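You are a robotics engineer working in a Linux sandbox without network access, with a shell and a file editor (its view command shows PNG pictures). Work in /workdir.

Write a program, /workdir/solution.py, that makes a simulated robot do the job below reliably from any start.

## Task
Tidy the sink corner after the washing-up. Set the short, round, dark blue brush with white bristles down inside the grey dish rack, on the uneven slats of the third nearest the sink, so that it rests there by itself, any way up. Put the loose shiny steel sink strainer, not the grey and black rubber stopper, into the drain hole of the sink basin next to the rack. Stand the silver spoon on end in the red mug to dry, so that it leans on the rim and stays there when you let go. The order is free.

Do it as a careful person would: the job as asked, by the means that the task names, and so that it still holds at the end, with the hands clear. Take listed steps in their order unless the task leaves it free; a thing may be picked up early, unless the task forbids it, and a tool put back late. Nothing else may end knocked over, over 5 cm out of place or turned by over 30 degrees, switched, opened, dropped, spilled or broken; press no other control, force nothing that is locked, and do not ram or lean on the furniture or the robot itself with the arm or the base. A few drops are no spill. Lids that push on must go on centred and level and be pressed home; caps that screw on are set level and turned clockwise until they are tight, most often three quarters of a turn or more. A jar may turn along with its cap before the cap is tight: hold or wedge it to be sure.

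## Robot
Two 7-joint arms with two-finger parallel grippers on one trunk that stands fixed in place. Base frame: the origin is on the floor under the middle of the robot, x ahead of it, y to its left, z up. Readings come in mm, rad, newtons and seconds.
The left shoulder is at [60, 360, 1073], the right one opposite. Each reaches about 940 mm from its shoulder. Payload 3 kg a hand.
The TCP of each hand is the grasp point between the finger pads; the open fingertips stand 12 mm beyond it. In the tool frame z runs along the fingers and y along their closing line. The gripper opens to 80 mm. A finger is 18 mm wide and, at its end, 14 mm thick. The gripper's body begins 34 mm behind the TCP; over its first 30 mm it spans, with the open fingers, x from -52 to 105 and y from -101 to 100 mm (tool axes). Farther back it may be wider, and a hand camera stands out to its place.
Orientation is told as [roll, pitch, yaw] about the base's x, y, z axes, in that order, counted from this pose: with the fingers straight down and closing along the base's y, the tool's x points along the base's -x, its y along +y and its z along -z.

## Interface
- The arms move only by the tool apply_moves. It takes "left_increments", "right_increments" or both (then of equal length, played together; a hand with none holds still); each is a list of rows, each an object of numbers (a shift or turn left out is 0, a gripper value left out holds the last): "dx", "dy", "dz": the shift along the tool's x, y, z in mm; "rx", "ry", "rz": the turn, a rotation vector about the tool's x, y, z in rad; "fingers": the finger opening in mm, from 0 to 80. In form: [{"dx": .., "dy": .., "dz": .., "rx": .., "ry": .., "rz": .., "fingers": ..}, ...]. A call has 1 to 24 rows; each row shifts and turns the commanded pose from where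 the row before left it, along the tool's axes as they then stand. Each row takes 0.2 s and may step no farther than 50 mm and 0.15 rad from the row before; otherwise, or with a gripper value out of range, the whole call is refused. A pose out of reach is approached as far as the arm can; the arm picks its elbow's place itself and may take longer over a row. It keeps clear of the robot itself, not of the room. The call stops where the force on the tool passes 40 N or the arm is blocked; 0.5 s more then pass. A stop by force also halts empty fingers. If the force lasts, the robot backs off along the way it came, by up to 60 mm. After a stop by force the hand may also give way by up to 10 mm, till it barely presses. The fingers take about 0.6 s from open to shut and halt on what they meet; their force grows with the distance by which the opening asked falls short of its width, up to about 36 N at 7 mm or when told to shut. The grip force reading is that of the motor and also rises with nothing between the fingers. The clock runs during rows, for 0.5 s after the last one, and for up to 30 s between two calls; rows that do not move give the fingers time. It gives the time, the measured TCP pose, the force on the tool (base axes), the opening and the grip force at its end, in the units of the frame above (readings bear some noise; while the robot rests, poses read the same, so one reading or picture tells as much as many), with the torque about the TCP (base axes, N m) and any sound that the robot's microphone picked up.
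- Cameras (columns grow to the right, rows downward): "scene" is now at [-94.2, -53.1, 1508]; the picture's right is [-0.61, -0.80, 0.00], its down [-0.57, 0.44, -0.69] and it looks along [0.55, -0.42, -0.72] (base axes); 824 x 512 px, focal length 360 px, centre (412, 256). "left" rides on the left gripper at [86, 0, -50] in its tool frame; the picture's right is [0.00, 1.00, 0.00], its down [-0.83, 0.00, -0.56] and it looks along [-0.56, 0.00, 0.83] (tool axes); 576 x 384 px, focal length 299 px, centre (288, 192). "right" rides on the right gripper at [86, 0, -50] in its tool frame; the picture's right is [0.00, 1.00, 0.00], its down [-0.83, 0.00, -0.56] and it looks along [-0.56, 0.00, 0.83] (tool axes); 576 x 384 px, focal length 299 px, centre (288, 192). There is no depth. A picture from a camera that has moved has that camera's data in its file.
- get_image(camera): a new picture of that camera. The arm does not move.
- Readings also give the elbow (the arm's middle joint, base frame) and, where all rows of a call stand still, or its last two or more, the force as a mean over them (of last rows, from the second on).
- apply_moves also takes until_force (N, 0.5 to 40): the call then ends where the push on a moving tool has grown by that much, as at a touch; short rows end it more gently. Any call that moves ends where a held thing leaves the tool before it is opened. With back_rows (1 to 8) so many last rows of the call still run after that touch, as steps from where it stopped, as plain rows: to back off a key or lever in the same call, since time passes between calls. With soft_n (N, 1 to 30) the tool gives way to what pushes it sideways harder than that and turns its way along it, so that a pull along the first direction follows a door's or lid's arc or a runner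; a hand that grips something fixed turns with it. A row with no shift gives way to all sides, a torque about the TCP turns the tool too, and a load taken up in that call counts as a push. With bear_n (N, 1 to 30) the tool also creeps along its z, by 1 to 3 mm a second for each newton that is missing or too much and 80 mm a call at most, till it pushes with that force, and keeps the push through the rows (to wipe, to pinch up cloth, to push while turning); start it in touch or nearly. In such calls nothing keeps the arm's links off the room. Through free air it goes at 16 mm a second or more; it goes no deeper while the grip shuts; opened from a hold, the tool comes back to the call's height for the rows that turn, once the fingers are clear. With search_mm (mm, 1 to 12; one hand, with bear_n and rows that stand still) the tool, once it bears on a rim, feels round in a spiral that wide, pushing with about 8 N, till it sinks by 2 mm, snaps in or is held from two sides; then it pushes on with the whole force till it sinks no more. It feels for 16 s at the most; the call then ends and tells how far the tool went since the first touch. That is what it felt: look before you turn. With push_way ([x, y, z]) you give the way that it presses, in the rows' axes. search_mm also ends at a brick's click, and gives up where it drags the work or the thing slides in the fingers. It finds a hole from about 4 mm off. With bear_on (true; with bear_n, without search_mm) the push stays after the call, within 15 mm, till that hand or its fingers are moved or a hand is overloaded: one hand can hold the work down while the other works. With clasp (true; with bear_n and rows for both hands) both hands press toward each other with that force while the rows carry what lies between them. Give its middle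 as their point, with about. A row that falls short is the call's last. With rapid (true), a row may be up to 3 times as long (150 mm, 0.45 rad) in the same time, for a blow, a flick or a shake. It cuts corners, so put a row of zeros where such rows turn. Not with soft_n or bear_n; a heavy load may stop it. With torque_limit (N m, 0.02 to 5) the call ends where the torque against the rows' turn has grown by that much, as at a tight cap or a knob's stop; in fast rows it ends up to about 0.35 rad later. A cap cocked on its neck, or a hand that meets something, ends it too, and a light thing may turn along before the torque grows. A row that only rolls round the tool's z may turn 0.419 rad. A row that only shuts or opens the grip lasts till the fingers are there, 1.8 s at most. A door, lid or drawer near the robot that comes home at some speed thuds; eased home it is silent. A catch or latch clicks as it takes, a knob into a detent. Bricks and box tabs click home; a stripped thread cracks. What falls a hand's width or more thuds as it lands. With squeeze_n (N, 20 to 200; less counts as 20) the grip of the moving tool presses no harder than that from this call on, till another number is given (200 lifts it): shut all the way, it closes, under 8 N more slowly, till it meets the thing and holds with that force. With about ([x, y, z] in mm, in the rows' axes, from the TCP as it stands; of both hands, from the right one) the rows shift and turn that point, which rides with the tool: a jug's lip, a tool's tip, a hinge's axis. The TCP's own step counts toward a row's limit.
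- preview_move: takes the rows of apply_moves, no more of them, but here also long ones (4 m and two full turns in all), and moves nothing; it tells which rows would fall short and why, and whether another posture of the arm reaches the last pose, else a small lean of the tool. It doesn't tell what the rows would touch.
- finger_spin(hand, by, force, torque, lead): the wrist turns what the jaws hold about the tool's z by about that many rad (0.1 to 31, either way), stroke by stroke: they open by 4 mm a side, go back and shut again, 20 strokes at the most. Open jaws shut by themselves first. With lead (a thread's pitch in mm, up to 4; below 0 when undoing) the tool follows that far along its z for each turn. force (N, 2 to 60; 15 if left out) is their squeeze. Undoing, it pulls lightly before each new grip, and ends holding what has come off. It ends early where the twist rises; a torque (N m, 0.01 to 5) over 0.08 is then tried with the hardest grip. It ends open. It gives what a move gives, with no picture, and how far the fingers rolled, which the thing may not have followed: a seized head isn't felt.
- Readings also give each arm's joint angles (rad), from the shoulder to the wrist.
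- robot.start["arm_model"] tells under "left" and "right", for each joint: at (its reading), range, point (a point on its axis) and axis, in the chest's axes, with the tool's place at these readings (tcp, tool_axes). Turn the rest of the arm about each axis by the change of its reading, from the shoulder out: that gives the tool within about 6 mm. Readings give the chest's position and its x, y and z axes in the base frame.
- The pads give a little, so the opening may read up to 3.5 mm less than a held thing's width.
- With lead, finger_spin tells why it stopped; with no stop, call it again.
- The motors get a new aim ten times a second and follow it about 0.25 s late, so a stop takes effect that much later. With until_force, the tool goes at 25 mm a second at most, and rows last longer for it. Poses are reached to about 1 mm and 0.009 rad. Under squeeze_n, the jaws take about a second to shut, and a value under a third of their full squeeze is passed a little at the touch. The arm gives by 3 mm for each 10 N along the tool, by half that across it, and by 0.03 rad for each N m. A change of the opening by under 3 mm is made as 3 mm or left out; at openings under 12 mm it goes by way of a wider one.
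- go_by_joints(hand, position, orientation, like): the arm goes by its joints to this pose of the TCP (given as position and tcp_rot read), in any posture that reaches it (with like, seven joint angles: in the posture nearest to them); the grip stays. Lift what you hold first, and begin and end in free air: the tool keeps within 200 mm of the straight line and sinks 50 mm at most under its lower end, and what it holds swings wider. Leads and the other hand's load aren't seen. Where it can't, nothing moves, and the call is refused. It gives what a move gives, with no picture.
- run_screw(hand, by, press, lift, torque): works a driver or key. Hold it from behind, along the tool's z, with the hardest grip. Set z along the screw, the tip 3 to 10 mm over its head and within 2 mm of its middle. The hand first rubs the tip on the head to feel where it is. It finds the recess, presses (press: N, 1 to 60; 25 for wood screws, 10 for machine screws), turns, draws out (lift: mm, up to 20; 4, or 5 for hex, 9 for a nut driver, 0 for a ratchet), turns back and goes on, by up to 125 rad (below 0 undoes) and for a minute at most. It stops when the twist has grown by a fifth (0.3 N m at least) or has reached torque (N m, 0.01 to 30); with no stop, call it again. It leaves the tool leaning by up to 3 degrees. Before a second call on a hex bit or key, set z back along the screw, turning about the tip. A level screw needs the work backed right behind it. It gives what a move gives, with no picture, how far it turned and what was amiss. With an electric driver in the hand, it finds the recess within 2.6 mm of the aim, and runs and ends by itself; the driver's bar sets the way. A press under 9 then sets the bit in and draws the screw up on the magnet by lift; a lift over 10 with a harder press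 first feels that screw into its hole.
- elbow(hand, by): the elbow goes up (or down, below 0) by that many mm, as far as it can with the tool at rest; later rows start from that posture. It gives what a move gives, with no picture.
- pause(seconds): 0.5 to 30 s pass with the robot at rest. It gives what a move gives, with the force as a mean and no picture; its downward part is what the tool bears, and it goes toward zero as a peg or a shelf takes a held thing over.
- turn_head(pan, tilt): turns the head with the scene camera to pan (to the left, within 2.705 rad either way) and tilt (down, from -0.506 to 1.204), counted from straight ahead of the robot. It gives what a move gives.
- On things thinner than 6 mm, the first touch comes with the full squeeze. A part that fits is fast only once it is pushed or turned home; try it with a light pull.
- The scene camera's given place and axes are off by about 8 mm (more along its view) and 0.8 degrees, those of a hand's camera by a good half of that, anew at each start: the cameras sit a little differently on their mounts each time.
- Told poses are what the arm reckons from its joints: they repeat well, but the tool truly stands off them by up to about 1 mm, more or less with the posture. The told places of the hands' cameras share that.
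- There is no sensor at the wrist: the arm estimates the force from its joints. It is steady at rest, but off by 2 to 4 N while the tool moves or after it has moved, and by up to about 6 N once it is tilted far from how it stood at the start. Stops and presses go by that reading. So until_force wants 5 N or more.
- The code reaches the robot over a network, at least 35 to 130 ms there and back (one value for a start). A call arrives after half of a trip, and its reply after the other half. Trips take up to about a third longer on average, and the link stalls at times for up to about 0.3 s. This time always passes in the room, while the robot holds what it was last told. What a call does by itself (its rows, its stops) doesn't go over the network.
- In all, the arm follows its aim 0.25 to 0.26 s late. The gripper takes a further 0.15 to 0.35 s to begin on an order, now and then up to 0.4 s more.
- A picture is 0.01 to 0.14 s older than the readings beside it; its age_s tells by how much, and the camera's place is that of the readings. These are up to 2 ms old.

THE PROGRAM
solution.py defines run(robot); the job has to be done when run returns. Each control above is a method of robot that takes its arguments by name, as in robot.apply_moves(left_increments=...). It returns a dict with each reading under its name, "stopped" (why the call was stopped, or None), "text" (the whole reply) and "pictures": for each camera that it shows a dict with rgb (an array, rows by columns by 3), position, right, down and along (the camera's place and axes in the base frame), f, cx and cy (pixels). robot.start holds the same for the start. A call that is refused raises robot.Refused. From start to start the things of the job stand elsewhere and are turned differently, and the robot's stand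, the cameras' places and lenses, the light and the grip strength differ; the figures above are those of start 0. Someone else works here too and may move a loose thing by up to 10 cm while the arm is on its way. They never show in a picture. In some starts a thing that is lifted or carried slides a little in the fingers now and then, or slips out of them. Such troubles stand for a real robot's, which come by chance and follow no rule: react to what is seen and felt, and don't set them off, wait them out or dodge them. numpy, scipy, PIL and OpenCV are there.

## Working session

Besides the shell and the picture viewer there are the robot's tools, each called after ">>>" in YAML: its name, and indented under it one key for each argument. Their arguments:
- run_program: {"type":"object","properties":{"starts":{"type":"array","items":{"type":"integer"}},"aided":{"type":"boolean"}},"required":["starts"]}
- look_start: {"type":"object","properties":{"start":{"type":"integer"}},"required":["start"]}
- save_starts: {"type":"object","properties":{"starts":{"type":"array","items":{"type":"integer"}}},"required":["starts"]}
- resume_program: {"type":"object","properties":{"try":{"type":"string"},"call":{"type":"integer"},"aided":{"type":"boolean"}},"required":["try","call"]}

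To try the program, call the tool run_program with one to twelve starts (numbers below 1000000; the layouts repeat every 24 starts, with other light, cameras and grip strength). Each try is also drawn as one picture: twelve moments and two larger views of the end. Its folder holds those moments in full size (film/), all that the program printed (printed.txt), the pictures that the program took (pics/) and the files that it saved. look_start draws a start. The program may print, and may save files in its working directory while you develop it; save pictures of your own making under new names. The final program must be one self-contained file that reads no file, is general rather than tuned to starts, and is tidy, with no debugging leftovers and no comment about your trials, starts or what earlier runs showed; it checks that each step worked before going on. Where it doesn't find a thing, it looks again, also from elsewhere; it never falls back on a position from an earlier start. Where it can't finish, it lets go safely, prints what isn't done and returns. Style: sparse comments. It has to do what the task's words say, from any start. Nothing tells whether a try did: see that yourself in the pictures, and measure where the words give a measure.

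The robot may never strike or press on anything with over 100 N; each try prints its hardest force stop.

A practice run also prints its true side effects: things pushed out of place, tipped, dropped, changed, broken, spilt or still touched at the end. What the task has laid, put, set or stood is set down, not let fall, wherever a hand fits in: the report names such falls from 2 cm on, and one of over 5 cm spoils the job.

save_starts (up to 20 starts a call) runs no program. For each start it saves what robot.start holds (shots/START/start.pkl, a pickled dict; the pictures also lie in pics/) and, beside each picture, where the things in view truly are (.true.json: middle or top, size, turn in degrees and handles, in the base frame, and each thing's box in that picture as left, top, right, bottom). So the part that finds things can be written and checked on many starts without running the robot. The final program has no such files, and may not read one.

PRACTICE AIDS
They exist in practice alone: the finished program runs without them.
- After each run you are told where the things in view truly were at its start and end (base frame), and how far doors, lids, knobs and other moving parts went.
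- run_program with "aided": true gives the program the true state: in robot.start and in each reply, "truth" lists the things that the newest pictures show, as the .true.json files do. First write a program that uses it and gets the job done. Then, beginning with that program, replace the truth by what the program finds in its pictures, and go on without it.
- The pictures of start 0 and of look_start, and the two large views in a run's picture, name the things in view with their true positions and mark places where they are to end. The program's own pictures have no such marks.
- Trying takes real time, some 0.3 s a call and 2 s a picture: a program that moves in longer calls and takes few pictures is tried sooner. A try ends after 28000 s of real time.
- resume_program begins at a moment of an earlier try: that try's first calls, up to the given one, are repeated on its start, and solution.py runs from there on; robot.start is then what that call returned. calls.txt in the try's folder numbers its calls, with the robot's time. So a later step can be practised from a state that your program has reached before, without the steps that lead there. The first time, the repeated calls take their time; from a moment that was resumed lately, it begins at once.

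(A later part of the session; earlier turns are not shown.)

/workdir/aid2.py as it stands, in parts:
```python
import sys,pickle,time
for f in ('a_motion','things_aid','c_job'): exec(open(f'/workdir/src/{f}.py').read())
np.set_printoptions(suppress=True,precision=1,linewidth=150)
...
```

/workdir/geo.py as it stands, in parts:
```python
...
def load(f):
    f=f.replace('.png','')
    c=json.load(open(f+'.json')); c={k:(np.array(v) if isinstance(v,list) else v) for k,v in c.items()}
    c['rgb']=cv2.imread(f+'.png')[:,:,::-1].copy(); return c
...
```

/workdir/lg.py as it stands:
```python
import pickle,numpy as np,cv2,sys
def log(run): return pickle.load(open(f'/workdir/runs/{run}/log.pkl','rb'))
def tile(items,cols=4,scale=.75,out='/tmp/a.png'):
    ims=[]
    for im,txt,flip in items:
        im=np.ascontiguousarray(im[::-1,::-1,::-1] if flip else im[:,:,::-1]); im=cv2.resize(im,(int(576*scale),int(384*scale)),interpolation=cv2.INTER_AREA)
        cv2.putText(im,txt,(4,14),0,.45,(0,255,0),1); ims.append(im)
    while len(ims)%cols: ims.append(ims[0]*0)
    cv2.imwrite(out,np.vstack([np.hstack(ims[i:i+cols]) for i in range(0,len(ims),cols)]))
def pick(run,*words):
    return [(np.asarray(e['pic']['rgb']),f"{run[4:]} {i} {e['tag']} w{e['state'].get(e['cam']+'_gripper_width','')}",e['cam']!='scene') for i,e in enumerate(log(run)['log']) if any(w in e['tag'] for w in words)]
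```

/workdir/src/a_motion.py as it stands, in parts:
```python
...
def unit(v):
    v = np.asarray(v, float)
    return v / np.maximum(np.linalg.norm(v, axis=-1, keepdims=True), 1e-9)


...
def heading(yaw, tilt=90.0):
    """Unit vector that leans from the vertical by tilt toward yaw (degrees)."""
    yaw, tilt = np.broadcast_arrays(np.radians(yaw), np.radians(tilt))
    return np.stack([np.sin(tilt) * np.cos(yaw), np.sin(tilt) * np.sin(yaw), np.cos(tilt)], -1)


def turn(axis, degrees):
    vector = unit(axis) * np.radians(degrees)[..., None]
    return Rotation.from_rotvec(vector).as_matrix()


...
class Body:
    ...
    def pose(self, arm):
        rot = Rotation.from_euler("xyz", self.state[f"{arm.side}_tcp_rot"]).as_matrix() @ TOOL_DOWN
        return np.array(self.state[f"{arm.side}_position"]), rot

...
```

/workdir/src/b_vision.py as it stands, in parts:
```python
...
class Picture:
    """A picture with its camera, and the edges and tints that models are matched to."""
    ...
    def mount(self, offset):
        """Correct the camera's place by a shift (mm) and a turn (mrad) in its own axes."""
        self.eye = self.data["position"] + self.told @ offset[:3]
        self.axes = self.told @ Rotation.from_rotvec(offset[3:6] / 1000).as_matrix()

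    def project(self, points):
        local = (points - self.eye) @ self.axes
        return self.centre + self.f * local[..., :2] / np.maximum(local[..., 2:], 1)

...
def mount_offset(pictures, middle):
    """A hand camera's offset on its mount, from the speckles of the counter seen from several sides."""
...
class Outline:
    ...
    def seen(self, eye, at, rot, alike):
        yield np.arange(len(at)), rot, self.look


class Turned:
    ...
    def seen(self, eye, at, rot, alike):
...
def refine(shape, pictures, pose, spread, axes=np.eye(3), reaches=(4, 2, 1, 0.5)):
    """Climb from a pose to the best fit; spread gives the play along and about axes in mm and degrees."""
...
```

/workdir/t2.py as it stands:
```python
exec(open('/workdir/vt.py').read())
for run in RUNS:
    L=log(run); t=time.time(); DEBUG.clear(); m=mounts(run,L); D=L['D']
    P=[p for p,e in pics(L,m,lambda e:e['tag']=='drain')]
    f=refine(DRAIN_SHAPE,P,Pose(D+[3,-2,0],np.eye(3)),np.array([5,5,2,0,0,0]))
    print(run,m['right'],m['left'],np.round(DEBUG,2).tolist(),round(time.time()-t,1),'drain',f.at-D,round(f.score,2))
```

>>> run_program:
  starts: [24,27,28,31,32,38,47,35]
  aided: true

```text
start 24: the program ran to its end; ended at 333 s after 258 calls; force stops 0; side effects: none; picture: runs/016_start24/film.png
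truly, at the start (base frame, mm): palm brush middle [817.0, -502.0, 958.0], turned -6.0 degrees; dish rack top [669.0, -186.0, 941.0], turned -90.0 degrees; basket strainer middle [821.0, -595.0, 951.0], turned -89.0 degrees; basket drain hole top [558.0, -549.0, 728.0], turned -90.0 degrees; spoon middle [381.0, -22.0, 919.0], turned -10.0 degrees; red mug top [389.0, -186.0, 917.0], turned 80.0 degrees; pull-down spray head middle [636.0, -569.0, 1147.0], slid to -0.0 (shut 0.0, open 75.0); mug middle [392.0, -168.0, 957.0], turned 80.0 degrees; dish rack middle [689.0, -86.0, 979.0], turned -90.0 degrees; tea towel middle [481.0, 225.0, 913.0], its own corners [[355.0, 315.0, 911.0], [353.0, 309.0, 913.0], [363.0, 310.0, 914.0], [364.0, 313.0, 916.0]], 26% lying open; tap spout middle [741.0, -671.0, 1252.0], turned to -45.1 degrees (shut -45.0, open 48.0)
truly, at the end (base frame, mm): palm brush middle [658.0, -178.0, 971.0], turned -3.0 degrees; dish rack top [669.0, -186.0, 941.0], turned -90.0 degrees; basket strainer middle [559.0, -548.0, 735.0], turned -156.0 degrees; basket drain hole top [558.0, -549.0, 728.0], turned -90.0 degrees; spoon middle [391.0, -160.0, 992.0], turned -93.0 degrees; pull-down spray head middle [636.0, -569.0, 1147.0], slid to -0.0 (shut 0.0, open 75.0)
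truly, parts that move: pull-down spray head slides from 0 (shut) to 75 (open) mm: -0 at the start, -0 to -0 on the way, -0 at the end; tap spout turns from -45 (shut) to 48 (open) degrees: -45.1 at the start, -45.1 to -45.1 on the way, -45.1 at the end; brush soap button slides from 0 (shut) to 6 (open) mm: -0 at the start, -0 to -0 on the way, -0 at the end; tap lever turns from 0 (shut) to 42 (open) degrees: -0 at the start, -0 to -0 on the way, -0 at the end; tap heat knob turns from 0 (shut) to 90 (open) degrees: -0 at the start, -0 to -0 on the way, -0 at the end; left sink cupboard door turns from 0 (shut) to 108 (open) degrees: 0 at the start, 0 to 0 on the way, 0 at the end; pan cupboard door turns from 0 (shut) to 108 (open) degrees: 0 at the start, 0 to 0 on the way, 0 at the end
None [ 279.7  600.1 1218.7] [ 279.8 -599.7 1219.6]
result [100. 371. 971.] 90
result [  0.  -2. 755.] 23
down True [ 0.2  0.2 21. ]
result [ -2.   4. 752.] 40
result [  1.   1. 735.] 0
MOVED near spoon [-177.  527.  919.] [-169.  572.  919.] -4.0 5 259.9
TROUBLE spoon moved 263.2
down False [ 0.3 -2.8 -6.8]
result [-167.  389.  992.] 55

start 27: the program ran to its end; ended at 287 s after 204 calls; force stops 0; side effects: none; picture: runs/016_start27/film.png
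truly, at the start (base frame, mm): palm brush middle [767.0, -551.0, 958.0], turned -6.0 degrees; dish rack top [619.0, -236.0, 941.0], turned -90.0 degrees; basket strainer middle [771.0, -645.0, 951.0], turned -89.0 degrees; basket drain hole top [509.0, -599.0, 728.0], turned -90.0 degrees; spoon middle [337.0, -28.0, 919.0], turned -174.0 degrees; pull-down spray head middle [586.0, -619.0, 1147.0], slid to -0.0 (shut 0.0, open 75.0); dish rack middle [639.0, -135.0, 979.0], turned -90.0 degrees; mug middle [249.0, -244.0, 957.0], turned 84.0 degrees; tea towel middle [431.0, 175.0, 913.0], its own corners [[305.0, 265.0, 911.0], [303.0, 259.0, 913.0], [313.0, 260.0, 914.0], [314.0, 263.0, 916.0]], 26% lying open
truly, at the end (base frame, mm): palm brush middle [608.0, -230.0, 971.0], turned -1.0 degrees; dish rack top [619.0, -236.0, 941.0], turned -90.0 degrees; basket strainer middle [509.0, -599.0, 735.0], turned -57.0 degrees; basket drain hole top [509.0, -599.0, 728.0], turned -90.0 degrees; spoon middle [224.0, -248.0, 993.0], turned -33.0 degrees; pull-down spray head middle [586.0, -619.0, 1147.0], slid to -0.0 (shut 0.0, open 75.0); mug middle [249.0, -244.0, 957.0], turned 84.0 degrees; tap spout middle [691.0, -721.0, 1252.0], turned to -45.1 degrees (shut -45.0, open 48.0)
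truly, parts that move: pull-down spray head slides from 0 (shut) to 75 (open) mm: -0 at the start, -0 to -0 on the way, -0 at the end; tap spout turns from -45 (shut) to 48 (open) degrees: -45.1 at the start, -45.1 to -45.1 on the way, -45.1 at the end; brush soap button slides from 0 (shut) to 6 (open) mm: -0 at the start, -0 to -0 on the way, -0 at the end; tap lever turns from 0 (shut) to 42 (open) degrees: -0 at the start, -0 to -0 on the way, -0 at the end; tap heat knob turns from 0 (shut) to 90 (open) degrees: -0 at the start, -0 to -0 on the way, -0 at the end; spray button slides from 0 (shut) to 2 (open) mm: -0 at the start, -0 to -0 on the way, -0 at the end; left sink cupboard door turns from 0 (shut) to 108 (open) degrees: 0 at the start, 0 to 0 on the way, 0 at the end; pan cupboard door turns from 0 (shut) to 108 (open) degrees: 0 at the start, 0 to 0 on the way, 0 at the end
None [ 279.4  600.7 1218.4] [ 280.4 -598.6 1219.2]
result [ 99. 369. 971.] 90
result [  0.   1. 755.] 20
result [  0.   0. 735.] 0
down True [ 1.5 -1.2 -3.1]
result [-285.  351.  993.] 55

start 28: the program ran to its end; ended at 241 s after 189 calls; force stops 0; side effects: none; picture: runs/016_start28/film.png
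truly, at the start (base frame, mm): palm brush middle [917.0, -252.0, 958.0], turned -6.0 degrees; dish rack top [769.0, 64.0, 941.0], turned -90.0 degrees; basket strainer middle [921.0, -345.0, 951.0], turned -89.0 degrees; basket drain hole top [659.0, -299.0, 728.0], turned -90.0 degrees; spoon middle [484.0, 241.0, 919.0], turned 117.0 degrees; pull-down spray head middle [736.0, -319.0, 1147.0], slid to -0.0 (shut 0.0, open 75.0); spray button middle [740.0, -335.0, 1134.0], slid to -0.0 (shut 0.0, open 2.0); tap spout middle [841.0, -421.0, 1252.0], turned to -45.1 degrees (shut -45.0, open 48.0); dish rack middle [789.0, 164.0, 979.0], turned -90.0 degrees; brush soap button middle [922.0, -204.0, 957.0], slid to -0.0 (shut 0.0, open 6.0); tea towel middle [581.0, 475.0, 913.0], its own corners [[455.0, 565.0, 911.0], [453.0, 559.0, 913.0], [463.0, 560.0, 914.0], [464.0, 563.0, 916.0]], 26% lying open; tap lever middle [849.0, -571.0, 990.0], turned to -0.0 degrees (shut 0.0, open 42.0); mug middle [413.0, 7.0, 957.0], turned -68.0 degrees; disposer stopper middle [892.0, -126.0, 930.0], turned -90.0 degrees; ribbed drip mat middle [881.0, -502.0, 923.0], turned -90.0 degrees; tap heat knob middle [902.0, -566.0, 991.0], turned to -0.0 degrees (shut 0.0, open 90.0)
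truly, at the end (base frame, mm): palm brush middle [749.0, 50.0, 971.0], turned 130.0 degrees; basket strainer middle [659.0, -299.0, 735.0], turned -139.0 degrees; basket drain hole top [659.0, -299.0, 728.0], turned -90.0 degrees; spoon middle [387.0, 5.0, 993.0], turned 46.0 degrees; red mug top [406.0, 24.0, 917.0], turned -68.0 degrees; tea towel middle [581.0, 475.0, 913.0], its own corners [[455.0, 565.0, 911.0], [453.0, 559.0, 913.0], [463.0, 560.0, 914.0], [464.0, 563.0, 916.0]], 26% lying open
truly, parts that move: pull-down spray head slides from 0 (shut) to 75 (open) mm: -0 at the start, -0 to -0 on the way, -0 at the end; spray button slides from 0 (shut) to 2 (open) mm: -0 at the start, -0 to -0 on the way, -0 at the end; tap spout turns from -45 (shut) to 48 (open) degrees: -45.1 at the start, -45.1 to -45.1 on the way, -45.1 at the end; brush soap button slides from 0 (shut) to 6 (open) mm: -0 at the start, -0 to -0 on the way, -0 at the end; tap lever turns from 0 (shut) to 42 (open) degrees: -0 at the start, -0 to -0 on the way, -0 at the end; tap heat knob turns from 0 (shut) to 90 (open) degrees: -0 at the start, -0 to -0 on the way, -0 at the end; left sink cupboard door turns from 0 (shut) to 108 (open) degrees: 0 at the start, 0 to 0 on the way, 0 at the end; pan cupboard door turns from 0 (shut) to 108 (open) degrees: 0 at the start, 0 to 0 on the way, 0 at the end
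None [ 280.2  600.4 1219.5] [ 280.4 -600.5 1219.1]
result [ 90. 349. 971.] 90
pick basket strainer right [  76.  -124.6    0.1   -0. ] 2.8 57.5
result [  0.   1. 755.] 21
result [  0.   0. 735.] 0
result [-272.  304.  993.] 55

start 31: the program ran to its end; ended at 302 s after 232 calls; force stops 0; side effects: none; picture: runs/016_start31/film.png
truly, at the start (base frame, mm): palm brush middle [767.0, -301.0, 958.0], turned -6.0 degrees; dish rack top [619.0, 14.0, 941.0], turned -90.0 degrees; basket strainer middle [771.0, -395.0, 951.0], turned -89.0 degrees; basket drain hole top [509.0, -349.0, 728.0], turned -90.0 degrees; spoon middle [286.0, 234.0, 919.0], turned -23.0 degrees; pull-down spray head middle [586.0, -369.0, 1147.0], slid to -0.0 (shut 0.0, open 75.0); dish rack middle [639.0, 115.0, 979.0], turned -90.0 degrees; rack cutlery cup middle [812.0, -8.0, 969.0], turned -90.0 degrees; tap spout middle [691.0, -471.0, 1252.0], turned to -45.1 degrees (shut -45.0, open 48.0); mug middle [310.0, 39.0, 957.0], turned -53.0 degrees; disposer stopper middle [742.0, -176.0, 930.0], turned -90.0 degrees; brush soap button middle [772.0, -254.0, 957.0], slid to -0.0 (shut 0.0, open 6.0)
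truly, at the end (base frame, mm): palm brush middle [596.0, 15.0, 971.0], turned -179.0 degrees; basket strainer middle [508.0, -349.0, 735.0], turned -31.0 degrees; basket drain hole top [509.0, -349.0, 728.0], turned -90.0 degrees; spoon middle [272.0, 50.0, 993.0], turned 10.0 degrees; tea towel middle [431.0, 425.0, 913.0], its own corners [[305.0, 515.0, 911.0], [303.0, 509.0, 913.0], [313.0, 510.0, 914.0], [314.0, 513.0, 916.0]], 26% lying open; pull-down spray head middle [586.0, -369.0, 1147.0], slid to -0.0 (shut 0.0, open 75.0); tap spout middle [691.0, -471.0, 1252.0], turned to -45.1 degrees (shut -45.0, open 48.0)
truly, parts that move: pull-down spray head slides from 0 (shut) to 75 (open) mm: -0 at the start, -0 to -0 on the way, -0 at the end; tap spout turns from -45 (shut) to 48 (open) degrees: -45.1 at the start, -45.1 to -45.1 on the way, -45.1 at the end; brush soap button slides from 0 (shut) to 6 (open) mm: -0 at the start, -0 to -0 on the way, -0 at the end; tap lever turns from 0 (shut) to 42 (open) degrees: -0 at the start, -0 to -0 on the way, -0 at the end; tap heat knob turns from 0 (shut) to 90 (open) degrees: -0 at the start, -0 to -0 on the way, -0 at the end; spray button slides from 0 (shut) to 2 (open) mm: -0 at the start, -0 to -0 on the way, -0 at the end; left sink cupboard door turns from 0 (shut) to 108 (open) degrees: 0 at the start, 0 to 0 on the way, 0 at the end; pan cupboard door turns from 0 (shut) to 108 (open) degrees: 0 at the start, 0 to 0 on the way, 0 at the end
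None [ 280.8  599.2 1219.3] [ 279.3 -600.2 1220. ]
result [ 39. 361. 971.] 90
result [ 87. 364. 971.] 90
result [  1.   0. 756.] 20
result [ -1.   0. 735.] 0
down False [ 3.2  0.9 -7. ]
result [-237.  399.  993.] 55

start 32: the program ran to its end; ended at 255 s after 197 calls; force stops 0; side effects: palm brush was dropped, not set down; palm brush was let fall 9 cm into its place; picture: runs/016_start32/film.png
truly, at the start (base frame, mm): palm brush middle [767.0, -502.0, 958.0], turned -6.0 degrees; dish rack top [619.0, -186.0, 941.0], turned -90.0 degrees; basket strainer middle [771.0, -595.0, 951.0], turned -89.0 degrees; basket drain hole top [508.0, -549.0, 728.0], turned -90.0 degrees; spoon middle [328.0, -80.0, 919.0], turned 21.0 degrees; pull-down spray head middle [586.0, -569.0, 1147.0], slid to -0.0 (shut 0.0, open 75.0); tap spout middle [691.0, -671.0, 1252.0], turned to -45.1 degrees (shut -45.0, open 48.0); mug middle [310.0, -247.0, 957.0], turned 102.0 degrees; dish rack middle [639.0, -86.0, 979.0], turned -90.0 degrees
truly, at the end (base frame, mm): palm brush middle [587.0, -196.0, 970.0], turned -1.0 degrees; dish rack top [619.0, -186.0, 941.0], turned -90.0 degrees; basket strainer middle [509.0, -548.0, 735.0], turned -43.0 degrees; basket drain hole top [508.0, -549.0, 728.0], turned -90.0 degrees; spoon middle [295.0, -283.0, 993.0], turned 42.0 degrees; pull-down spray head middle [586.0, -569.0, 1147.0], slid to -0.0 (shut 0.0, open 75.0); tap spout middle [691.0, -671.0, 1252.0], turned to -45.1 degrees (shut -45.0, open 48.0); mug middle [310.0, -247.0, 957.0], turned 102.0 degrees
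truly, parts that move: pull-down spray head slides from 0 (shut) to 75 (open) mm: -0 at the start, -0 to -0 on the way, -0 at the end; tap spout turns from -45 (shut) to 48 (open) degrees: -45.1 at the start, -45.1 to -45.1 on the way, -45.1 at the end; brush soap button slides from 0 (shut) to 6 (open) mm: -0 at the start, -0 to -0 on the way, -0 at the end; tap lever turns from 0 (shut) to 42 (open) degrees: -0 at the start, -0 to -0 on the way, -0 at the end; tap heat knob turns from 0 (shut) to 90 (open) degrees: -0 at the start, -0 to -0 on the way, -0 at the end; spray button slides from 0 (shut) to 2 (open) mm: -0 at the start, -0 to -0 on the way, -0 at the end; left sink cupboard door turns from 0 (shut) to 108 (open) degrees: 0 at the start, 0 to 0 on the way, 0 at the end; pan cupboard door turns from 0 (shut) to 108 (open) degrees: 0 at the start, 0 to 0 on the way, 0 at the end
None [ 279.9  598.4 1219.3] [ 280.9 -600.1 1219.7]
SLID over palm brush [-10.4   3.1   3.2] [-11.6   0.1  15.6] 2.0 44.5 77.1
TROUBLE brush lost 44.5 77.1
{'palm brush': (array([ 104.,  362., 1068.]), 89), 'basket strainer': (array([263., -46., 951.]), 44), 'spoon': (array([-180.,  469.,  919.]), 0)}
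MOVED in locate palm brush [ 104.  362. 1068.] [ 79. 353. 970.] 84.5
result [  1.   1. 755.] 19
result [  1.   1. 735.] 0
result [-213.  266.  993.] 55

start 38: the program ran to its end; ended at 241 s after 198 calls; force stops 0; side effects: none; picture: runs/016_start38/film.png
truly, at the start (base frame, mm): palm brush middle [917.0, -351.0, 958.0], turned -6.0 degrees; dish rack top [769.0, -36.0, 941.0], turned -90.0 degrees; basket strainer middle [921.0, -445.0, 951.0], turned -89.0 degrees; basket drain hole top [659.0, -399.0, 728.0], turned -90.0 degrees; spoon middle [418.0, 243.0, 919.0], turned -93.0 degrees; red mug top [435.0, -34.0, 917.0], turned -87.0 degrees; mug middle [436.0, -52.0, 957.0], turned -87.0 degrees; pull-down spray head middle [736.0, -419.0, 1147.0], slid to -0.0 (shut 0.0, open 75.0); dish rack middle [789.0, 65.0, 979.0], turned -90.0 degrees; tea towel middle [581.0, 375.0, 913.0], its own corners [[455.0, 465.0, 911.0], [453.0, 459.0, 913.0], [463.0, 460.0, 914.0], [464.0, 463.0, 916.0]], 26% lying open
truly, at the end (base frame, mm): palm brush middle [710.0, -37.0, 971.0], turned -178.0 degrees; basket strainer middle [658.0, -400.0, 735.0], turned -29.0 degrees; basket drain hole top [659.0, -399.0, 728.0], turned -90.0 degrees; spoon middle [456.0, -51.0, 992.0], turned 140.0 degrees
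truly, parts that move: pull-down spray head slides from 0 (shut) to 75 (open) mm: -0 at the start, -0 to -0 on the way, -0 at the end; tap spout turns from -45 (shut) to 48 (open) degrees: -45.1 at the start, -45.1 to -45.1 on the way, -45.1 at the end; brush soap button slides from 0 (shut) to 6 (open) mm: -0 at the start, -0 to -0 on the way, -0 at the end; tap lever turns from 0 (shut) to 42 (open) degrees: -0 at the start, -0 to -0 on the way, -0 at the end; tap heat knob turns from 0 (shut) to 90 (open) degrees: -0 at the start, -0 to -0 on the way, -0 at the end; left sink cupboard door turns from 0 (shut) to 108 (open) degrees: 0 at the start, 0 to 0 on the way, 0 at the end; pan cupboard door turns from 0 (shut) to 108 (open) degrees: 0 at the start, 0 to 0 on the way, 0 at the end
None [ 279.   600.5 1220.4] [ 280.4 -599.6 1220. ]
result [ 51. 362. 971.] 90
pick basket strainer right [-69.1  63.5   0.1  -0.3] 10.2 33.2
down True [ 0.2  0.4 10.6]
result [  0.   0. 755.] 21
result [ -1.  -1. 735.] 0
result [-203.  348.  992.] 55

start 47: the program ran to its end; ended at 256 s after 203 calls; force stops 0; side effects: none; picture: runs/016_start47/film.png
truly, at the start (base frame, mm): palm brush middle [817.0, -151.0, 958.0], turned -6.0 degrees; dish rack top [669.0, 164.0, 941.0], turned -90.0 degrees; basket strainer middle [821.0, -245.0, 951.0], turned -89.0 degrees; basket drain hole top [559.0, -199.0, 728.0], turned -90.0 degrees; spoon middle [343.0, 261.0, 919.0], turned 178.0 degrees; pull-down spray head middle [636.0, -219.0, 1147.0], slid to -0.0 (shut 0.0, open 75.0); dish rack middle [689.0, 265.0, 979.0], turned -90.0 degrees; rack cutlery cup middle [862.0, 142.0, 969.0], turned -90.0 degrees; mug middle [376.0, 94.0, 957.0],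 turned 168.0 degrees; disposer stopper middle [792.0, -26.0, 930.0], turned -90.0 degrees; brush soap button middle [822.0, -104.0, 957.0], slid to -0.0 (shut 0.0, open 6.0); tap lever middle [749.0, -471.0, 990.0], turned to -0.0 degrees (shut 0.0, open 42.0); ribbed drip mat middle [781.0, -402.0, 923.0], turned -90.0 degrees; tap heat knob middle [802.0, -466.0, 991.0], turned to -0.0 degrees (shut 0.0, open 90.0)
truly, at the end (base frame, mm): palm brush middle [651.0, 166.0, 971.0], turned -166.0 degrees; basket strainer middle [559.0, -198.0, 735.0], turned -13.0 degrees; basket drain hole top [559.0, -199.0, 728.0], turned -90.0 degrees; spoon middle [421.0, 92.0, 993.0], turned -177.0 degrees; tea towel middle [481.0, 575.0, 913.0], its own corners [[355.0, 665.0, 911.0], [353.0, 659.0, 913.0], [363.0, 660.0, 914.0], [364.0, 663.0, 916.0]], 26% lying open
truly, parts that move: pull-down spray head slides from 0 (shut) to 75 (open) mm: -0 at the start, -0 to -0 on the way, -0 at the end; brush soap button slides from 0 (shut) to 6 (open) mm: -0 at the start, -0 to -0 on the way, -0 at the end; tap lever turns from 0 (shut) to 42 (open) degrees: -0 at the start, -0 to -0 on the way, -0 at the end; tap heat knob turns from 0 (shut) to 90 (open) degrees: -0 at the start, -0 to -0 on the way, -0 at the end; tap spout turns from -45 (shut) to 48 (open) degrees: -45.1 at the start, -45.1 to -45.1 on the way, -45.1 at the end; left sink cupboard door turns from 0 (shut) to 108 (open) degrees: 0 at the start, 0 to 0 on the way, 0 at the end; pan cupboard door turns from 0 (shut) to 108 (open) degrees: 0 at the start, 0 to 0 on the way, 0 at the end
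None [ 279.6  601.5 1220.5] [ 279.2 -600.6 1219.5]
result [ 92. 365. 971.] 90
result [  0.   2. 755.] 18
result [  0.   1. 735.] 0
down False [-3.1  0.2 -7.2]
result [-138.  291.  993.] 55

start 35: the program ran to its end; ended at 335 s after 266 calls; force stops 0; side effects: none; picture: runs/016_start35/film.png
truly, at the start (base frame, mm): palm brush middle [767.0, -401.0, 958.0], turned -6.0 degrees; dish rack top [619.0, -86.0, 941.0], turned -90.0 degrees; basket strainer middle [771.0, -495.0, 951.0], turned -89.0 degrees; basket drain hole top [509.0, -449.0, 728.0], turned -90.0 degrees; spoon middle [292.0, 139.0, 919.0], turned 154.0 degrees; pull-down spray head middle [586.0, -469.0, 1147.0], slid to -0.0 (shut 0.0, open 75.0); dish rack middle [639.0, 15.0, 979.0], turned -90.0 degrees; tap spout middle [691.0, -571.0, 1252.0], turned to -45.1 degrees (shut -45.0, open 48.0); mug middle [269.0, -151.0, 957.0], turned 126.0 degrees; rack cutlery cup middle [812.0, -108.0, 969.0], turned -90.0 degrees; brush soap button middle [772.0, -354.0, 957.0], slid to -0.0 (shut 0.0, open 6.0); disposer stopper middle [742.0, -276.0, 930.0], turned -90.0 degrees
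truly, at the end (base frame, mm): palm brush middle [611.0, -86.0, 971.0], turned 178.0 degrees; dish rack top [619.0, -86.0, 941.0], turned -90.0 degrees; basket strainer middle [509.0, -450.0, 735.0], turned -134.0 degrees; basket drain hole top [509.0, -449.0, 728.0], turned -90.0 degrees; spoon middle [261.0, -185.0, 992.0], turned 46.0 degrees; pull-down spray head middle [586.0, -469.0, 1147.0], slid to -0.0 (shut 0.0, open 75.0); tap spout middle [691.0, -571.0, 1252.0], turned to -45.1 degrees (shut -45.0, open 48.0); tea towel middle [431.0, 325.0, 913.0], its own corners [[305.0, 415.0, 911.0], [303.0, 409.0, 913.0], [313.0, 410.0, 914.0], [314.0, 413.0, 916.0]], 26% lying open
truly, parts that move: pull-down spray head slides from 0 (shut) to 75 (open) mm: -0 at the start, -0 to -0 on the way, -0 at the end; tap spout turns from -45 (shut) to 48 (open) degrees: -45.1 at the start, -45.1 to -45.1 on the way, -45.1 at the end; brush soap button slides from 0 (shut) to 6 (open) mm: -0 at the start, -0 to -0 on the way, -0 at the end; tap lever turns from 0 (shut) to 42 (open) degrees: -0 at the start, -0 to -0 on the way, -0 at the end; tap heat knob turns from 0 (shut) to 90 (open) degrees: -0 at the start, -0 to -0 on the way, -0 at the end; spray button slides from 0 (shut) to 2 (open) mm: -0 at the start, -0 to -0 on the way, -0 at the end; left sink cupboard door turns from 0 (shut) to 108 (open) degrees: 0 at the start, 0 to 0 on the way, 0 at the end; pan cupboard door turns from 0 (shut) to 108 (open) degrees: 0 at the start, 0 to 0 on the way, 0 at the end
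None [ 280.8  599.8 1220.3] [ 280.4 -600.1 1219.5]
SLID lifted palm brush [10.8 -0.6  4.8] [10.5 -0.3  7.6] 0.0 57.1 75.2
SLID over palm brush [10.5 -0.3  7.6] [ 8.5  0.1 15.9] 2.0 56.7 80.7
again [-229.1  283.   957. ] [-229.1  283.   957. ]
result [ 33. 366. 971.] 90
result [102. 363. 971.] 90
down True [ 0.1 -0.3  3. ]
result [  0.  -1. 755.] 19
result [  0.  -1. 735.] 0
TROUBLE spoon stopped in row 8 (left hand): the held thing left the tool; the commanded pose is now the measured one 265.6
MOVED in locate spoon [-217.  588.  919.] [-198.  579.  919.] 271.5
SLID lifted spoon [27.9 -0.3 24.1] [26.1 -0.4 26.2] 0.0 9.4 304.9
SLID low spoon [26.   0.5 28.4] [22.8 -0.2 24.1] 0.0 8.8 312.2
result [-248.  264.  992.] 55
```

```bash
cd /workdir && rm runs/*/mount.pkl; cat > vt.py <<'E'
import sys,pickle,time,glob,os
DEBUG=[]
for f in ('a_motion','b_vision','things'): exec(open(f'/workdir/src/{f}.py').read())
from lg import log,tile
np.set_printoptions(suppress=True,precision=1,linewidth=170)
ALL=sorted(r for r in (os.path.basename(os.path.dirname(f)) for f in glob.glob('/workdir/runs/*/log.pkl')) if '014'<=r)
RUNS=[r for r in ALL if '016'<=r<'017']
def data(e): return {k:(np.array(v) if isinstance(v,list) else v) for k,v in e['pic'].items()}
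def mounts(run,L):
    f=f'/workdir/runs/{run}/mount.pkl'
    if os.path.exists(f): return pickle.load(open(f,'rb'))
    D=L['D']; m={'scene':np.zeros(6)}
    for c in ('right','left'): m[c]=mount_offset([Picture(data(e)) for e in L['log'] if e['tag']=='counter' and e['cam']==c],D+[-160,480,0])
    pickle.dump(m,open(f,'wb')); return m
def pics(L,m,f): return [(Picture(data(e),m[e['cam']] if m[e['cam']] is not None else np.zeros(6)),e) for e in L['log'] if f(e)]
def toolpose(e):
    s=e['state']; c=e['cam']; return np.array(s[c+'_position']),Rotation.from_euler('xyz',s[c+'_tcp_rot']).as_matrix()@TOOL_DOWN
def true(name,T):
    t=T[name]; C=np.array(t['centre'])
    if name=='palm brush':
        a=heading(t['yaw']-90) if 60<t['tilt']<120 else UP*(-1 if t['tilt']<60 else 1)
        bt=T.get('brush soap button')
        if bt and 40<np.linalg.norm(C-bt['centre'])<55: a=unit(C-bt['centre'])
        return Pose(C,aim(UP,a))
    if name=='basket strainer': return Pose(C,aim(UP,unit(np.array(t['handles'][0])-C)))
    if name=='mug': return Pose(C-18.5*heading(t['yaw']),turn(UP,t['yaw']))
    return Pose(C,turn(UP,t['yaw'])@turn([1,0,0],180. if t['tilt']>150 else 0.))
def overlay(P,shape,pose,half=70,size=288,g=.6,txt=''):
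    uv=P.project(pose.at); z=(pose.at-P.eye)@P.axes[:,2]; s=size/(2*half*P.f/max(z,60))
    M=np.array([[-s,0,size/2+s*(uv[0]-.5)],[0,-s,size/2+s*(uv[1]-.5)]])
    rgb=np.asarray(P.data['rgb']); im=cv2.warpAffine((255*np.clip(rgb[:,:,::-1]/np.percentile(rgb,99),0,1)**g).astype(np.uint8),M,(size,size),flags=cv2.INTER_CUBIC)
    for _,f,look in shape.seen(P.eye,pose.at[None],pose.rot[None],True):
        for p in (P.project(pose.at+look.points@f[0].T)-.5)@M[:,:2].T+M[:,2]:
            if 0<=p[0]<size-1 and 0<=p[1]<size-1: im[int(round(p[1])),int(round(p[0]))]=(0,255,0)
    cv2.putText(im,txt,(3,12),0,.4,(0,255,255),1)
    return im
def sheet(ims,cols=6):
    ims=list(ims)
    while len(ims)%cols: ims.append(ims[0]*0)
    cv2.imwrite('/tmp/a.png',np.vstack([np.hstack(ims[i:i+cols]) for i in range(0,len(ims),cols)]))
E
python t2.py; cat > t3.py <<'E'
exec(open('/workdir/vt.py').read())
for run in ALL:
    L=log(run); out=[]
    for e in L['log']:
        if e['tag'] in('grip palm brush','low palm brush','over palm brush'):
            p,R=toolpose(e); t=true('palm brush',e['known']); out.append((float(((p-t.at)@t.rot[:,2]).round(1)),float((R.T@(t.at-p))[2].round(1)),e['state']['right_gripper_width']))
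    print(run,out[0],out[-1])
E
python t3.py
```

```text
016_start24 [-4.4  1.4 -4.5 -3.2 -3.5 -9.3] [ 1.8  1.   3.7  2.5 -5.7  6.6] [[266.0, 0.59, 0.44, 1.4, 0.16], [287.0, 0.48, 0.71, 1.59, 0.13]] 0.5 drain [ 1.3 -1.   2.5] 0.59
016_start27 [-1.6 -1.9 -5.6  3.   3.4 -1.9] [-2.7 -1.6  0.3  5.4  2.4  1.7] [[341.0, 0.57, 0.62, 1.29, 0.1], [328.0, 1.04, 0.75, 1.48, 0.11]] 0.5 drain [0.2 0.1 1.9] 0.56
016_start28 [-3.   3.2  6.3  5.8  5.2 -1.1] [-1.4  5.1 -7.7  0.4  3.4 -4.8] [[374.0, 0.51, 0.51, 1.26, 0.16], [245.0, 1.04, 1.05, 1.36, 0.21]] 0.4 drain [ 0.6 -0.7  2.1] 0.6
016_start31 [-2.2  2.1  4.7 -2.3  8.4  0.9] [ 0.2  1.2 -6.  -0.3  2.3  0.9] [[311.0, 0.62, 0.65, 1.17, 0.1], [301.0, 0.7, 0.73, 1.25, 0.14]] 0.5 drain [-0.9  0.3  2.2] 0.56
016_start32 [-3.2 -2.  -8.  -1.8  1.6 -6.4] [ 5.4  0.1  0.2 -2.   4.  -4.4] [[319.0, 0.68, 0.57, 1.56, 0.16], [357.0, 1.01, 0.93, 1.29, 0.12]] 0.5 drain [-0.4  0.2  1.9] 0.53
016_start35 [-1.8  0.7  4.2  4.8  2.1 -7.8] [-1.3 -1.6  1.8  2.4 -1.8 -0.4] [[392.0, 0.72, 0.62, 1.32, 0.16], [334.0, 1.11, 1.12, 1.55, 0.12]] 0.5 drain [0.6 1.  1.8] 0.54
016_start38 [-1.7 -3.5  7.5  1.2 -1.9 -0.3] [ -0.5  -0.3  -0.8   1.4 -10.1   1. ] [[397.0, 0.47, 0.51, 1.26, 0.09], [392.0, 0.49, 0.51, 1.24, 0.12]] 0.5 drain [0.4 0.  2.5] 0.59
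016_start47 [ 1.7  1.1 11.2  5.6 -4.8 -8.8] [ 3.1  1.4 -4.6  4.  -5.5  0.7] [[465.0, 0.61, 0.36, 1.54, 0.12], [255.0, 0.75, 0.64, 1.23, 0.12]] 0.4 drain [-0.4  1.2  1.5] 0.57
014_start0 (-9.6, 3.8, 57.5) (-8.8, 4.1, 57.5)
014_start5 (-10.3, 3.9, 57.5) (-9.7, 4.4, 57.5)
015_start1 (-11.0, 4.4, 57.4) (-10.6, 6.8, 57.1)
015_start14 (-11.1, 4.1, 57.2) (-11.1, 4.4, 57.2)
015_start2 (-10.3, 5.4, 57.4) (-9.0, 7.6, 57.0)
015_start23 (-9.9, 5.1, 57.4) (-9.2, 5.9, 57.4)
015_start3 (-10.0, 3.6, 57.3) (-9.6, 8.1, 56.9)
015_start5 (-8.9, 3.6, 57.5) (-9.9, 4.1, 57.5)
015_start6 (-10.4, 4.2, 57.8) (-10.3, 5.0, 57.8)
015_start9 (-10.3, 2.7, 57.2) (-10.0, 3.8, 57.2)
016_start24 (-10.6, 5.2, 57.5) (-10.0, 5.3, 57.5)
016_start27 (-10.7, 2.3, 57.4) (-11.1, 3.4, 57.4)
016_start28 (-9.3, 4.0, 57.4) (-8.8, 4.9, 57.4)
016_start31 (-11.7, 2.5, 51.4) (-9.9, 0.4, 57.4)
016_start32 (-10.2, 3.4, 51.5) (-11.8, 15.6, 44.5)
016_start35 (-11.3, 4.8, 57.9) (-9.4, 2.8, 58.2)
016_start38 (-9.7, 6.4, 57.0) (-10.3, 6.3, 57.2)
016_start47 (-9.3, 3.2, 57.7) (-9.3, 3.4, 57.7)
```

```bash
cd /workdir && cat > t4.py <<'E'
exec(open('/workdir/vt.py').read())
SH={'palm brush':BRUSH_SHAPE,'basket strainer':STRAINER_SHAPE,'spoon':SPOON_SHAPE,'mug':MUG_SHAPE}
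name=sys.argv[1]; ims=[]
for run in RUNS:
    L=log(run); m=mounts(run,L); D=L['D']
    PE=pics(L,m,lambda e:e['tag']=='find '+name)
    for k in range(0,len(PE)-1,2):
        P=[p for p,e in PE[k:k+2]]; T=true(name,PE[k+1][1]['known']); t=time.time()
        st=Pose(T.at+rng.normal(size=3)*[3,3,1],turn(rng.normal(size=3),6.)@T.rot)
        sp=np.array([5,5,5,10,10,0 if name!='spoon' else 8])
        f=refine(SH[name],P,st,sp,T.rot)
        print(run[4:],(T.at-D),'d',f.at-T.at,'own',T.rot.T@(f.at-T.at),'ang',Rotation.from_matrix(T.rot.T@f.rot).as_rotvec(degrees=True),round(f.score,2),round(time.time()-t,1))
        ims+=[overlay(p,SH[name],f,half=105 if name=='spoon' else 65,txt=run[9:]) for p in P]
sheet(ims[:int(sys.argv[2]) if len(sys.argv)>2 else 15],5)
E
python t4.py 'palm brush'
```

```text
start24 [259.  47. 958.] d [ 0.3  0.7 -0.4] own [ 0.2 -0.4 -0.7] ang [ 0.6  0.1 -2.7] 0.81 0.2
start24 [100. 371. 971.] d [1.2 0.3 0.1] own [ 1.2  0.  -0.4] ang [-0.4 -0.3 -1.2] 0.79 0.2
start27 [258.  48. 958.] d [ 1.1  1.  -1.3] own [ 0.8 -1.4 -1.1] ang [ 1.6 -0.2  4.4] 0.79 0.2
start27 [ 99. 369. 971.] d [ 1.6  2.3 -1.3] own [ 1.5 -1.4 -2.3] ang [ 0.6 -0.2 -4.3] 0.84 0.1
start28 [258.  47. 958.] d [ 1.1  1.5 -1.3] own [ 0.8 -1.3 -1.6] ang [ 1.6  0.1 -0.6] 0.83 0.1
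start28 [ 90. 349. 971.] d [-0.9 -2.  -0.5] own [ 0.6  0.3 -2.1] ang [-0.4 -0.5 -0. ] 0.92 0.1
start31 [258.  48. 958.] d [-0.1  1.2 -1.1] own [-0.3 -1.  -1.2] ang [ 1.9  0.2 -3.5] 0.84 0.1
start31 [ 32. 361. 971.] d [-0.6  1.8 -0.3] own [-0.5 -0.3 -1.8] ang [ 0.4 -0.   4.5] 0.78 0.1
start31 [ 87. 364. 971.] d [-0.4  1.4 -0.7] own [-0.4 -0.7 -1.4] ang [ 0.9 -0.   0.3] 0.78 0.1
start32 [259.  47. 958.] d [-0.2  1.6 -2. ] own [-0.5 -1.9 -1.6] ang [ 1.4 -0.5  4.4] 0.8 0.1
start32 [ 79. 353. 970.] d [-0.2  1.8 -0.8] own [-0.2 -0.8 -1.8] ang [ 0.1 -0.6 -4.9] 0.8 0.2
start32 [ 79. 353. 970.] d [-0.   1.7 -1.6] own [-0.  -1.6 -1.7] ang [ 0.3 -1.1  2. ] 0.86 0.1
start35 [258.  48. 958.] d [-0.1  1.5 -1.1] own [-0.3 -1.1 -1.5] ang [ 0.7 -0.2  2.9] 0.7 0.1
start35 [ 33. 366. 971.] d [ 0.2  1.9 -0.2] own [ 0.1 -0.2 -1.9] ang [-1.1  0.7  4.7] 0.67 0.1
start35 [102. 363. 971.] d [-0.   2.9 -0.9] own [-0.2 -1.  -2.9] ang [ 1.3  0.1 -0.7] 0.71 0.2
start38 [258.  48. 958.] d [ 1.1  1.1 -1.3] own [ 0.8 -1.3 -1.3] ang [ 1.4 -0.3  4.5] 0.79 0.1
start38 [ 51. 362. 971.] d [ 0.6  2.  -0.3] own [ 0.6 -0.3 -2. ] ang [-0.2  1.3  1.1] 0.81 0.1
start47 [258.  48. 958.] d [ 0.1  2.5 -2. ] own [-0.4 -2.  -2.6] ang [ 1.5  0.4 -1. ] 0.79 0.1
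start47 [ 92. 365. 971.] d [-0.8  2.3 -0.6] own [-0.1 -0.7 -2.4] ang [-0.   0.5 -5. ] 0.83 0.1
```

View /tmp/a.png

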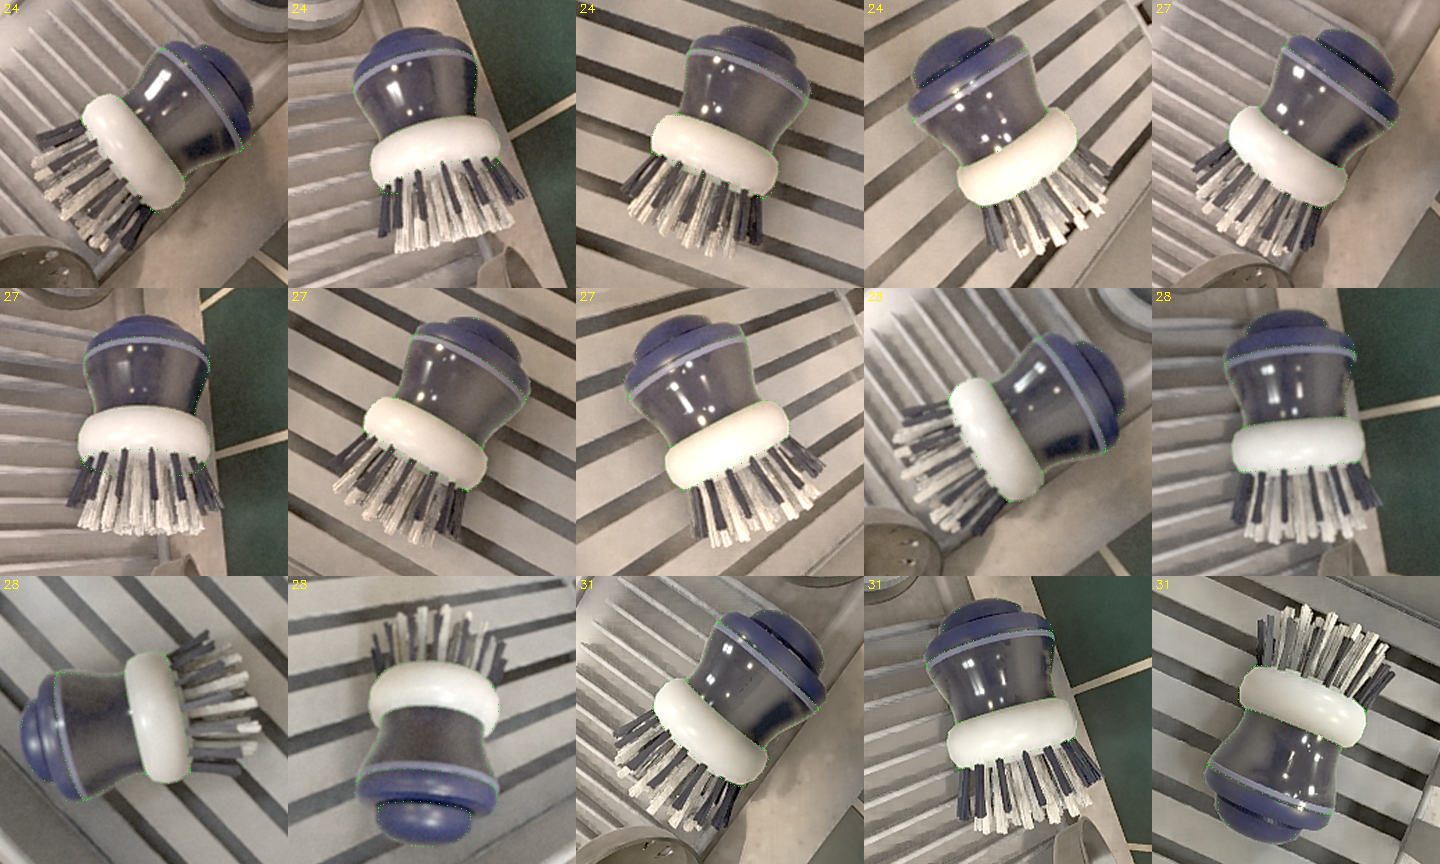

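```bash
cd /workdir && sed -i 's/size=288,g=.6,txt/size=288,g=.6,txt/' vt.py && python t4.py 'basket strainer' 20
```

```text
start24 [263. -46. 951.] d [-0.5 -1.5  1. ] own [-1.  -1.6  0.2] ang [ 0.5  0.6 -1.6] 0.47 0.2
start24 [  0.  -2. 755.] d [ 0.4  1.2 -1.1] own [ 0.6  1.5 -0.5] ang [ 3.2 -3.4  2.5] 0.57 0.1
start24 [ -2.   4. 752.] d [-0.9 -1.3 -0.3] own [-0.9 -1.3  0.1] ang [-3.7  2.6  4.3] 0.55 0.1
start24 [  1.   1. 735.] d [ 0.6 -1.   2.3] own [ 0.6 -1.   2.3] ang [ 1.8 -3.1 -4.1] 0.61 0.2
start27 [262. -46. 951.] d [ 0.8 -0.2 -0.3] own [ 0.8 -0.2  0.3] ang [0.5 0.9 1.9] 0.45 0.1
start27 [  0.   1. 755.] d [ 0.   1.4 -3.7] own [ 0.5  2.4 -3.1] ang [ 3.1 -3.8  2.3] 0.54 0.1
start27 [  0.   0. 735.] d [ 3.1 -0.2 -1.2] own [ 3.1 -0.2 -1.2] ang [-1.9 -4.6 -4.8] 0.6 0.1
start28 [262. -46. 951.] d [ 0.5 -0.9 -0.1] own [ 0.4 -0.9  0.2] ang [0.6 0.4 3.4] 0.49 0.1
start28 [  0.   1. 755.] d [-1.6 -3.   1.5] own [-1.6 -2.2  2.5] ang [-2.8  2.5  3.7] 0.55 0.1
start28 [  0.   0. 735.] d [ 3.8 -0.8 -2.1] own [ 3.8 -0.8 -2.1] ang [-1.7 -5.1  1.3] 0.59 0.1
start31 [262. -46. 951.] d [-0.8 -0.2  0.3] own [-0.8 -0.2 -0.3] ang [0.4 0.7 3.5] 0.48 0.1
start31 [  1.   0. 756.] d [-1.7  2.  -0.2] own [-1.7  2.1  0.2] ang [ 1.3 -0.5  2. ] 0.54 0.1
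start31 [ -1.   0. 735.] d [-1.1 -1.7 -1.4] own [-1.1 -1.7 -1.4] ang [-2.4  2.3  4.6] 0.56 0.1
start32 [263. -46. 951.] d [-0.4 -0.7 -0.3] own [-0.  -0.6 -0.5] ang [ 1.6 -0.1 -4.5] 0.46 0.1
start32 [  1.   1. 755.] d [-1.2 -0.4 -3.1] own [-1.   0.5 -3.2] ang [-1.1 -0.8 -4.4] 0.51 0.1
start32 [  1.   1. 735.] d [ 1.8 -1.  -2.4] own [ 1.8 -1.  -2.4] ang [-0.1 -3.5 -0.9] 0.55 0.1
start35 [262. -46. 951.] d [-0.4  0.4  0.1] own [-0.4  0.4 -0.2] ang [0.8 1.  4.8] 0.45 0.1
start35 [  0.  -1. 755.] d [-1.2 -0.3 -1.5] own [-1.1 -0.8 -1.4] ang [-1.8  1.4  1.6] 0.55 0.1
start35 [  0.  -1. 735.] d [ 0.4 -0.4  1.9] own [ 0.4 -0.4  1.9] ang [-1.7 -0.9  0.8] 0.62 0.1
start38 [262. -46. 951.] d [ 0.3 -0.3  0.3] own [-0.  -0.3  0.4] ang [0.2 0.8 1. ] 0.45 0.1
start38 [  0.   0. 755.] d [ 0.5  1.2 -1.9] own [ 0.6  1.7 -1.4] ang [ 1.1 -3.  -0.4] 0.55 0.1
start38 [ -1.  -1. 735.] d [ 3.4 -2.1 -2.1] own [ 3.4 -2.1 -2.1] ang [-1.6 -4.2 -2.3] 0.59 0.1
start47 [262. -46. 951.] d [-0.   0.7 -0.6] own [ 0.4  0.7 -0.4] ang [ 0.4  0.2 -4.8] 0.44 0.1
start47 [  0.   2. 755.] d [-0.6  0.8 -2.5] own [-0.5  1.5 -2.2] ang [2.5 0.3 1.1] 0.58 0.1
start47 [  0.   1. 735.] d [-0.   0.5  1.4] own [-0.   0.5  1.4] ang [ 1.8 -2.9  3.7] 0.63 0.1
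```

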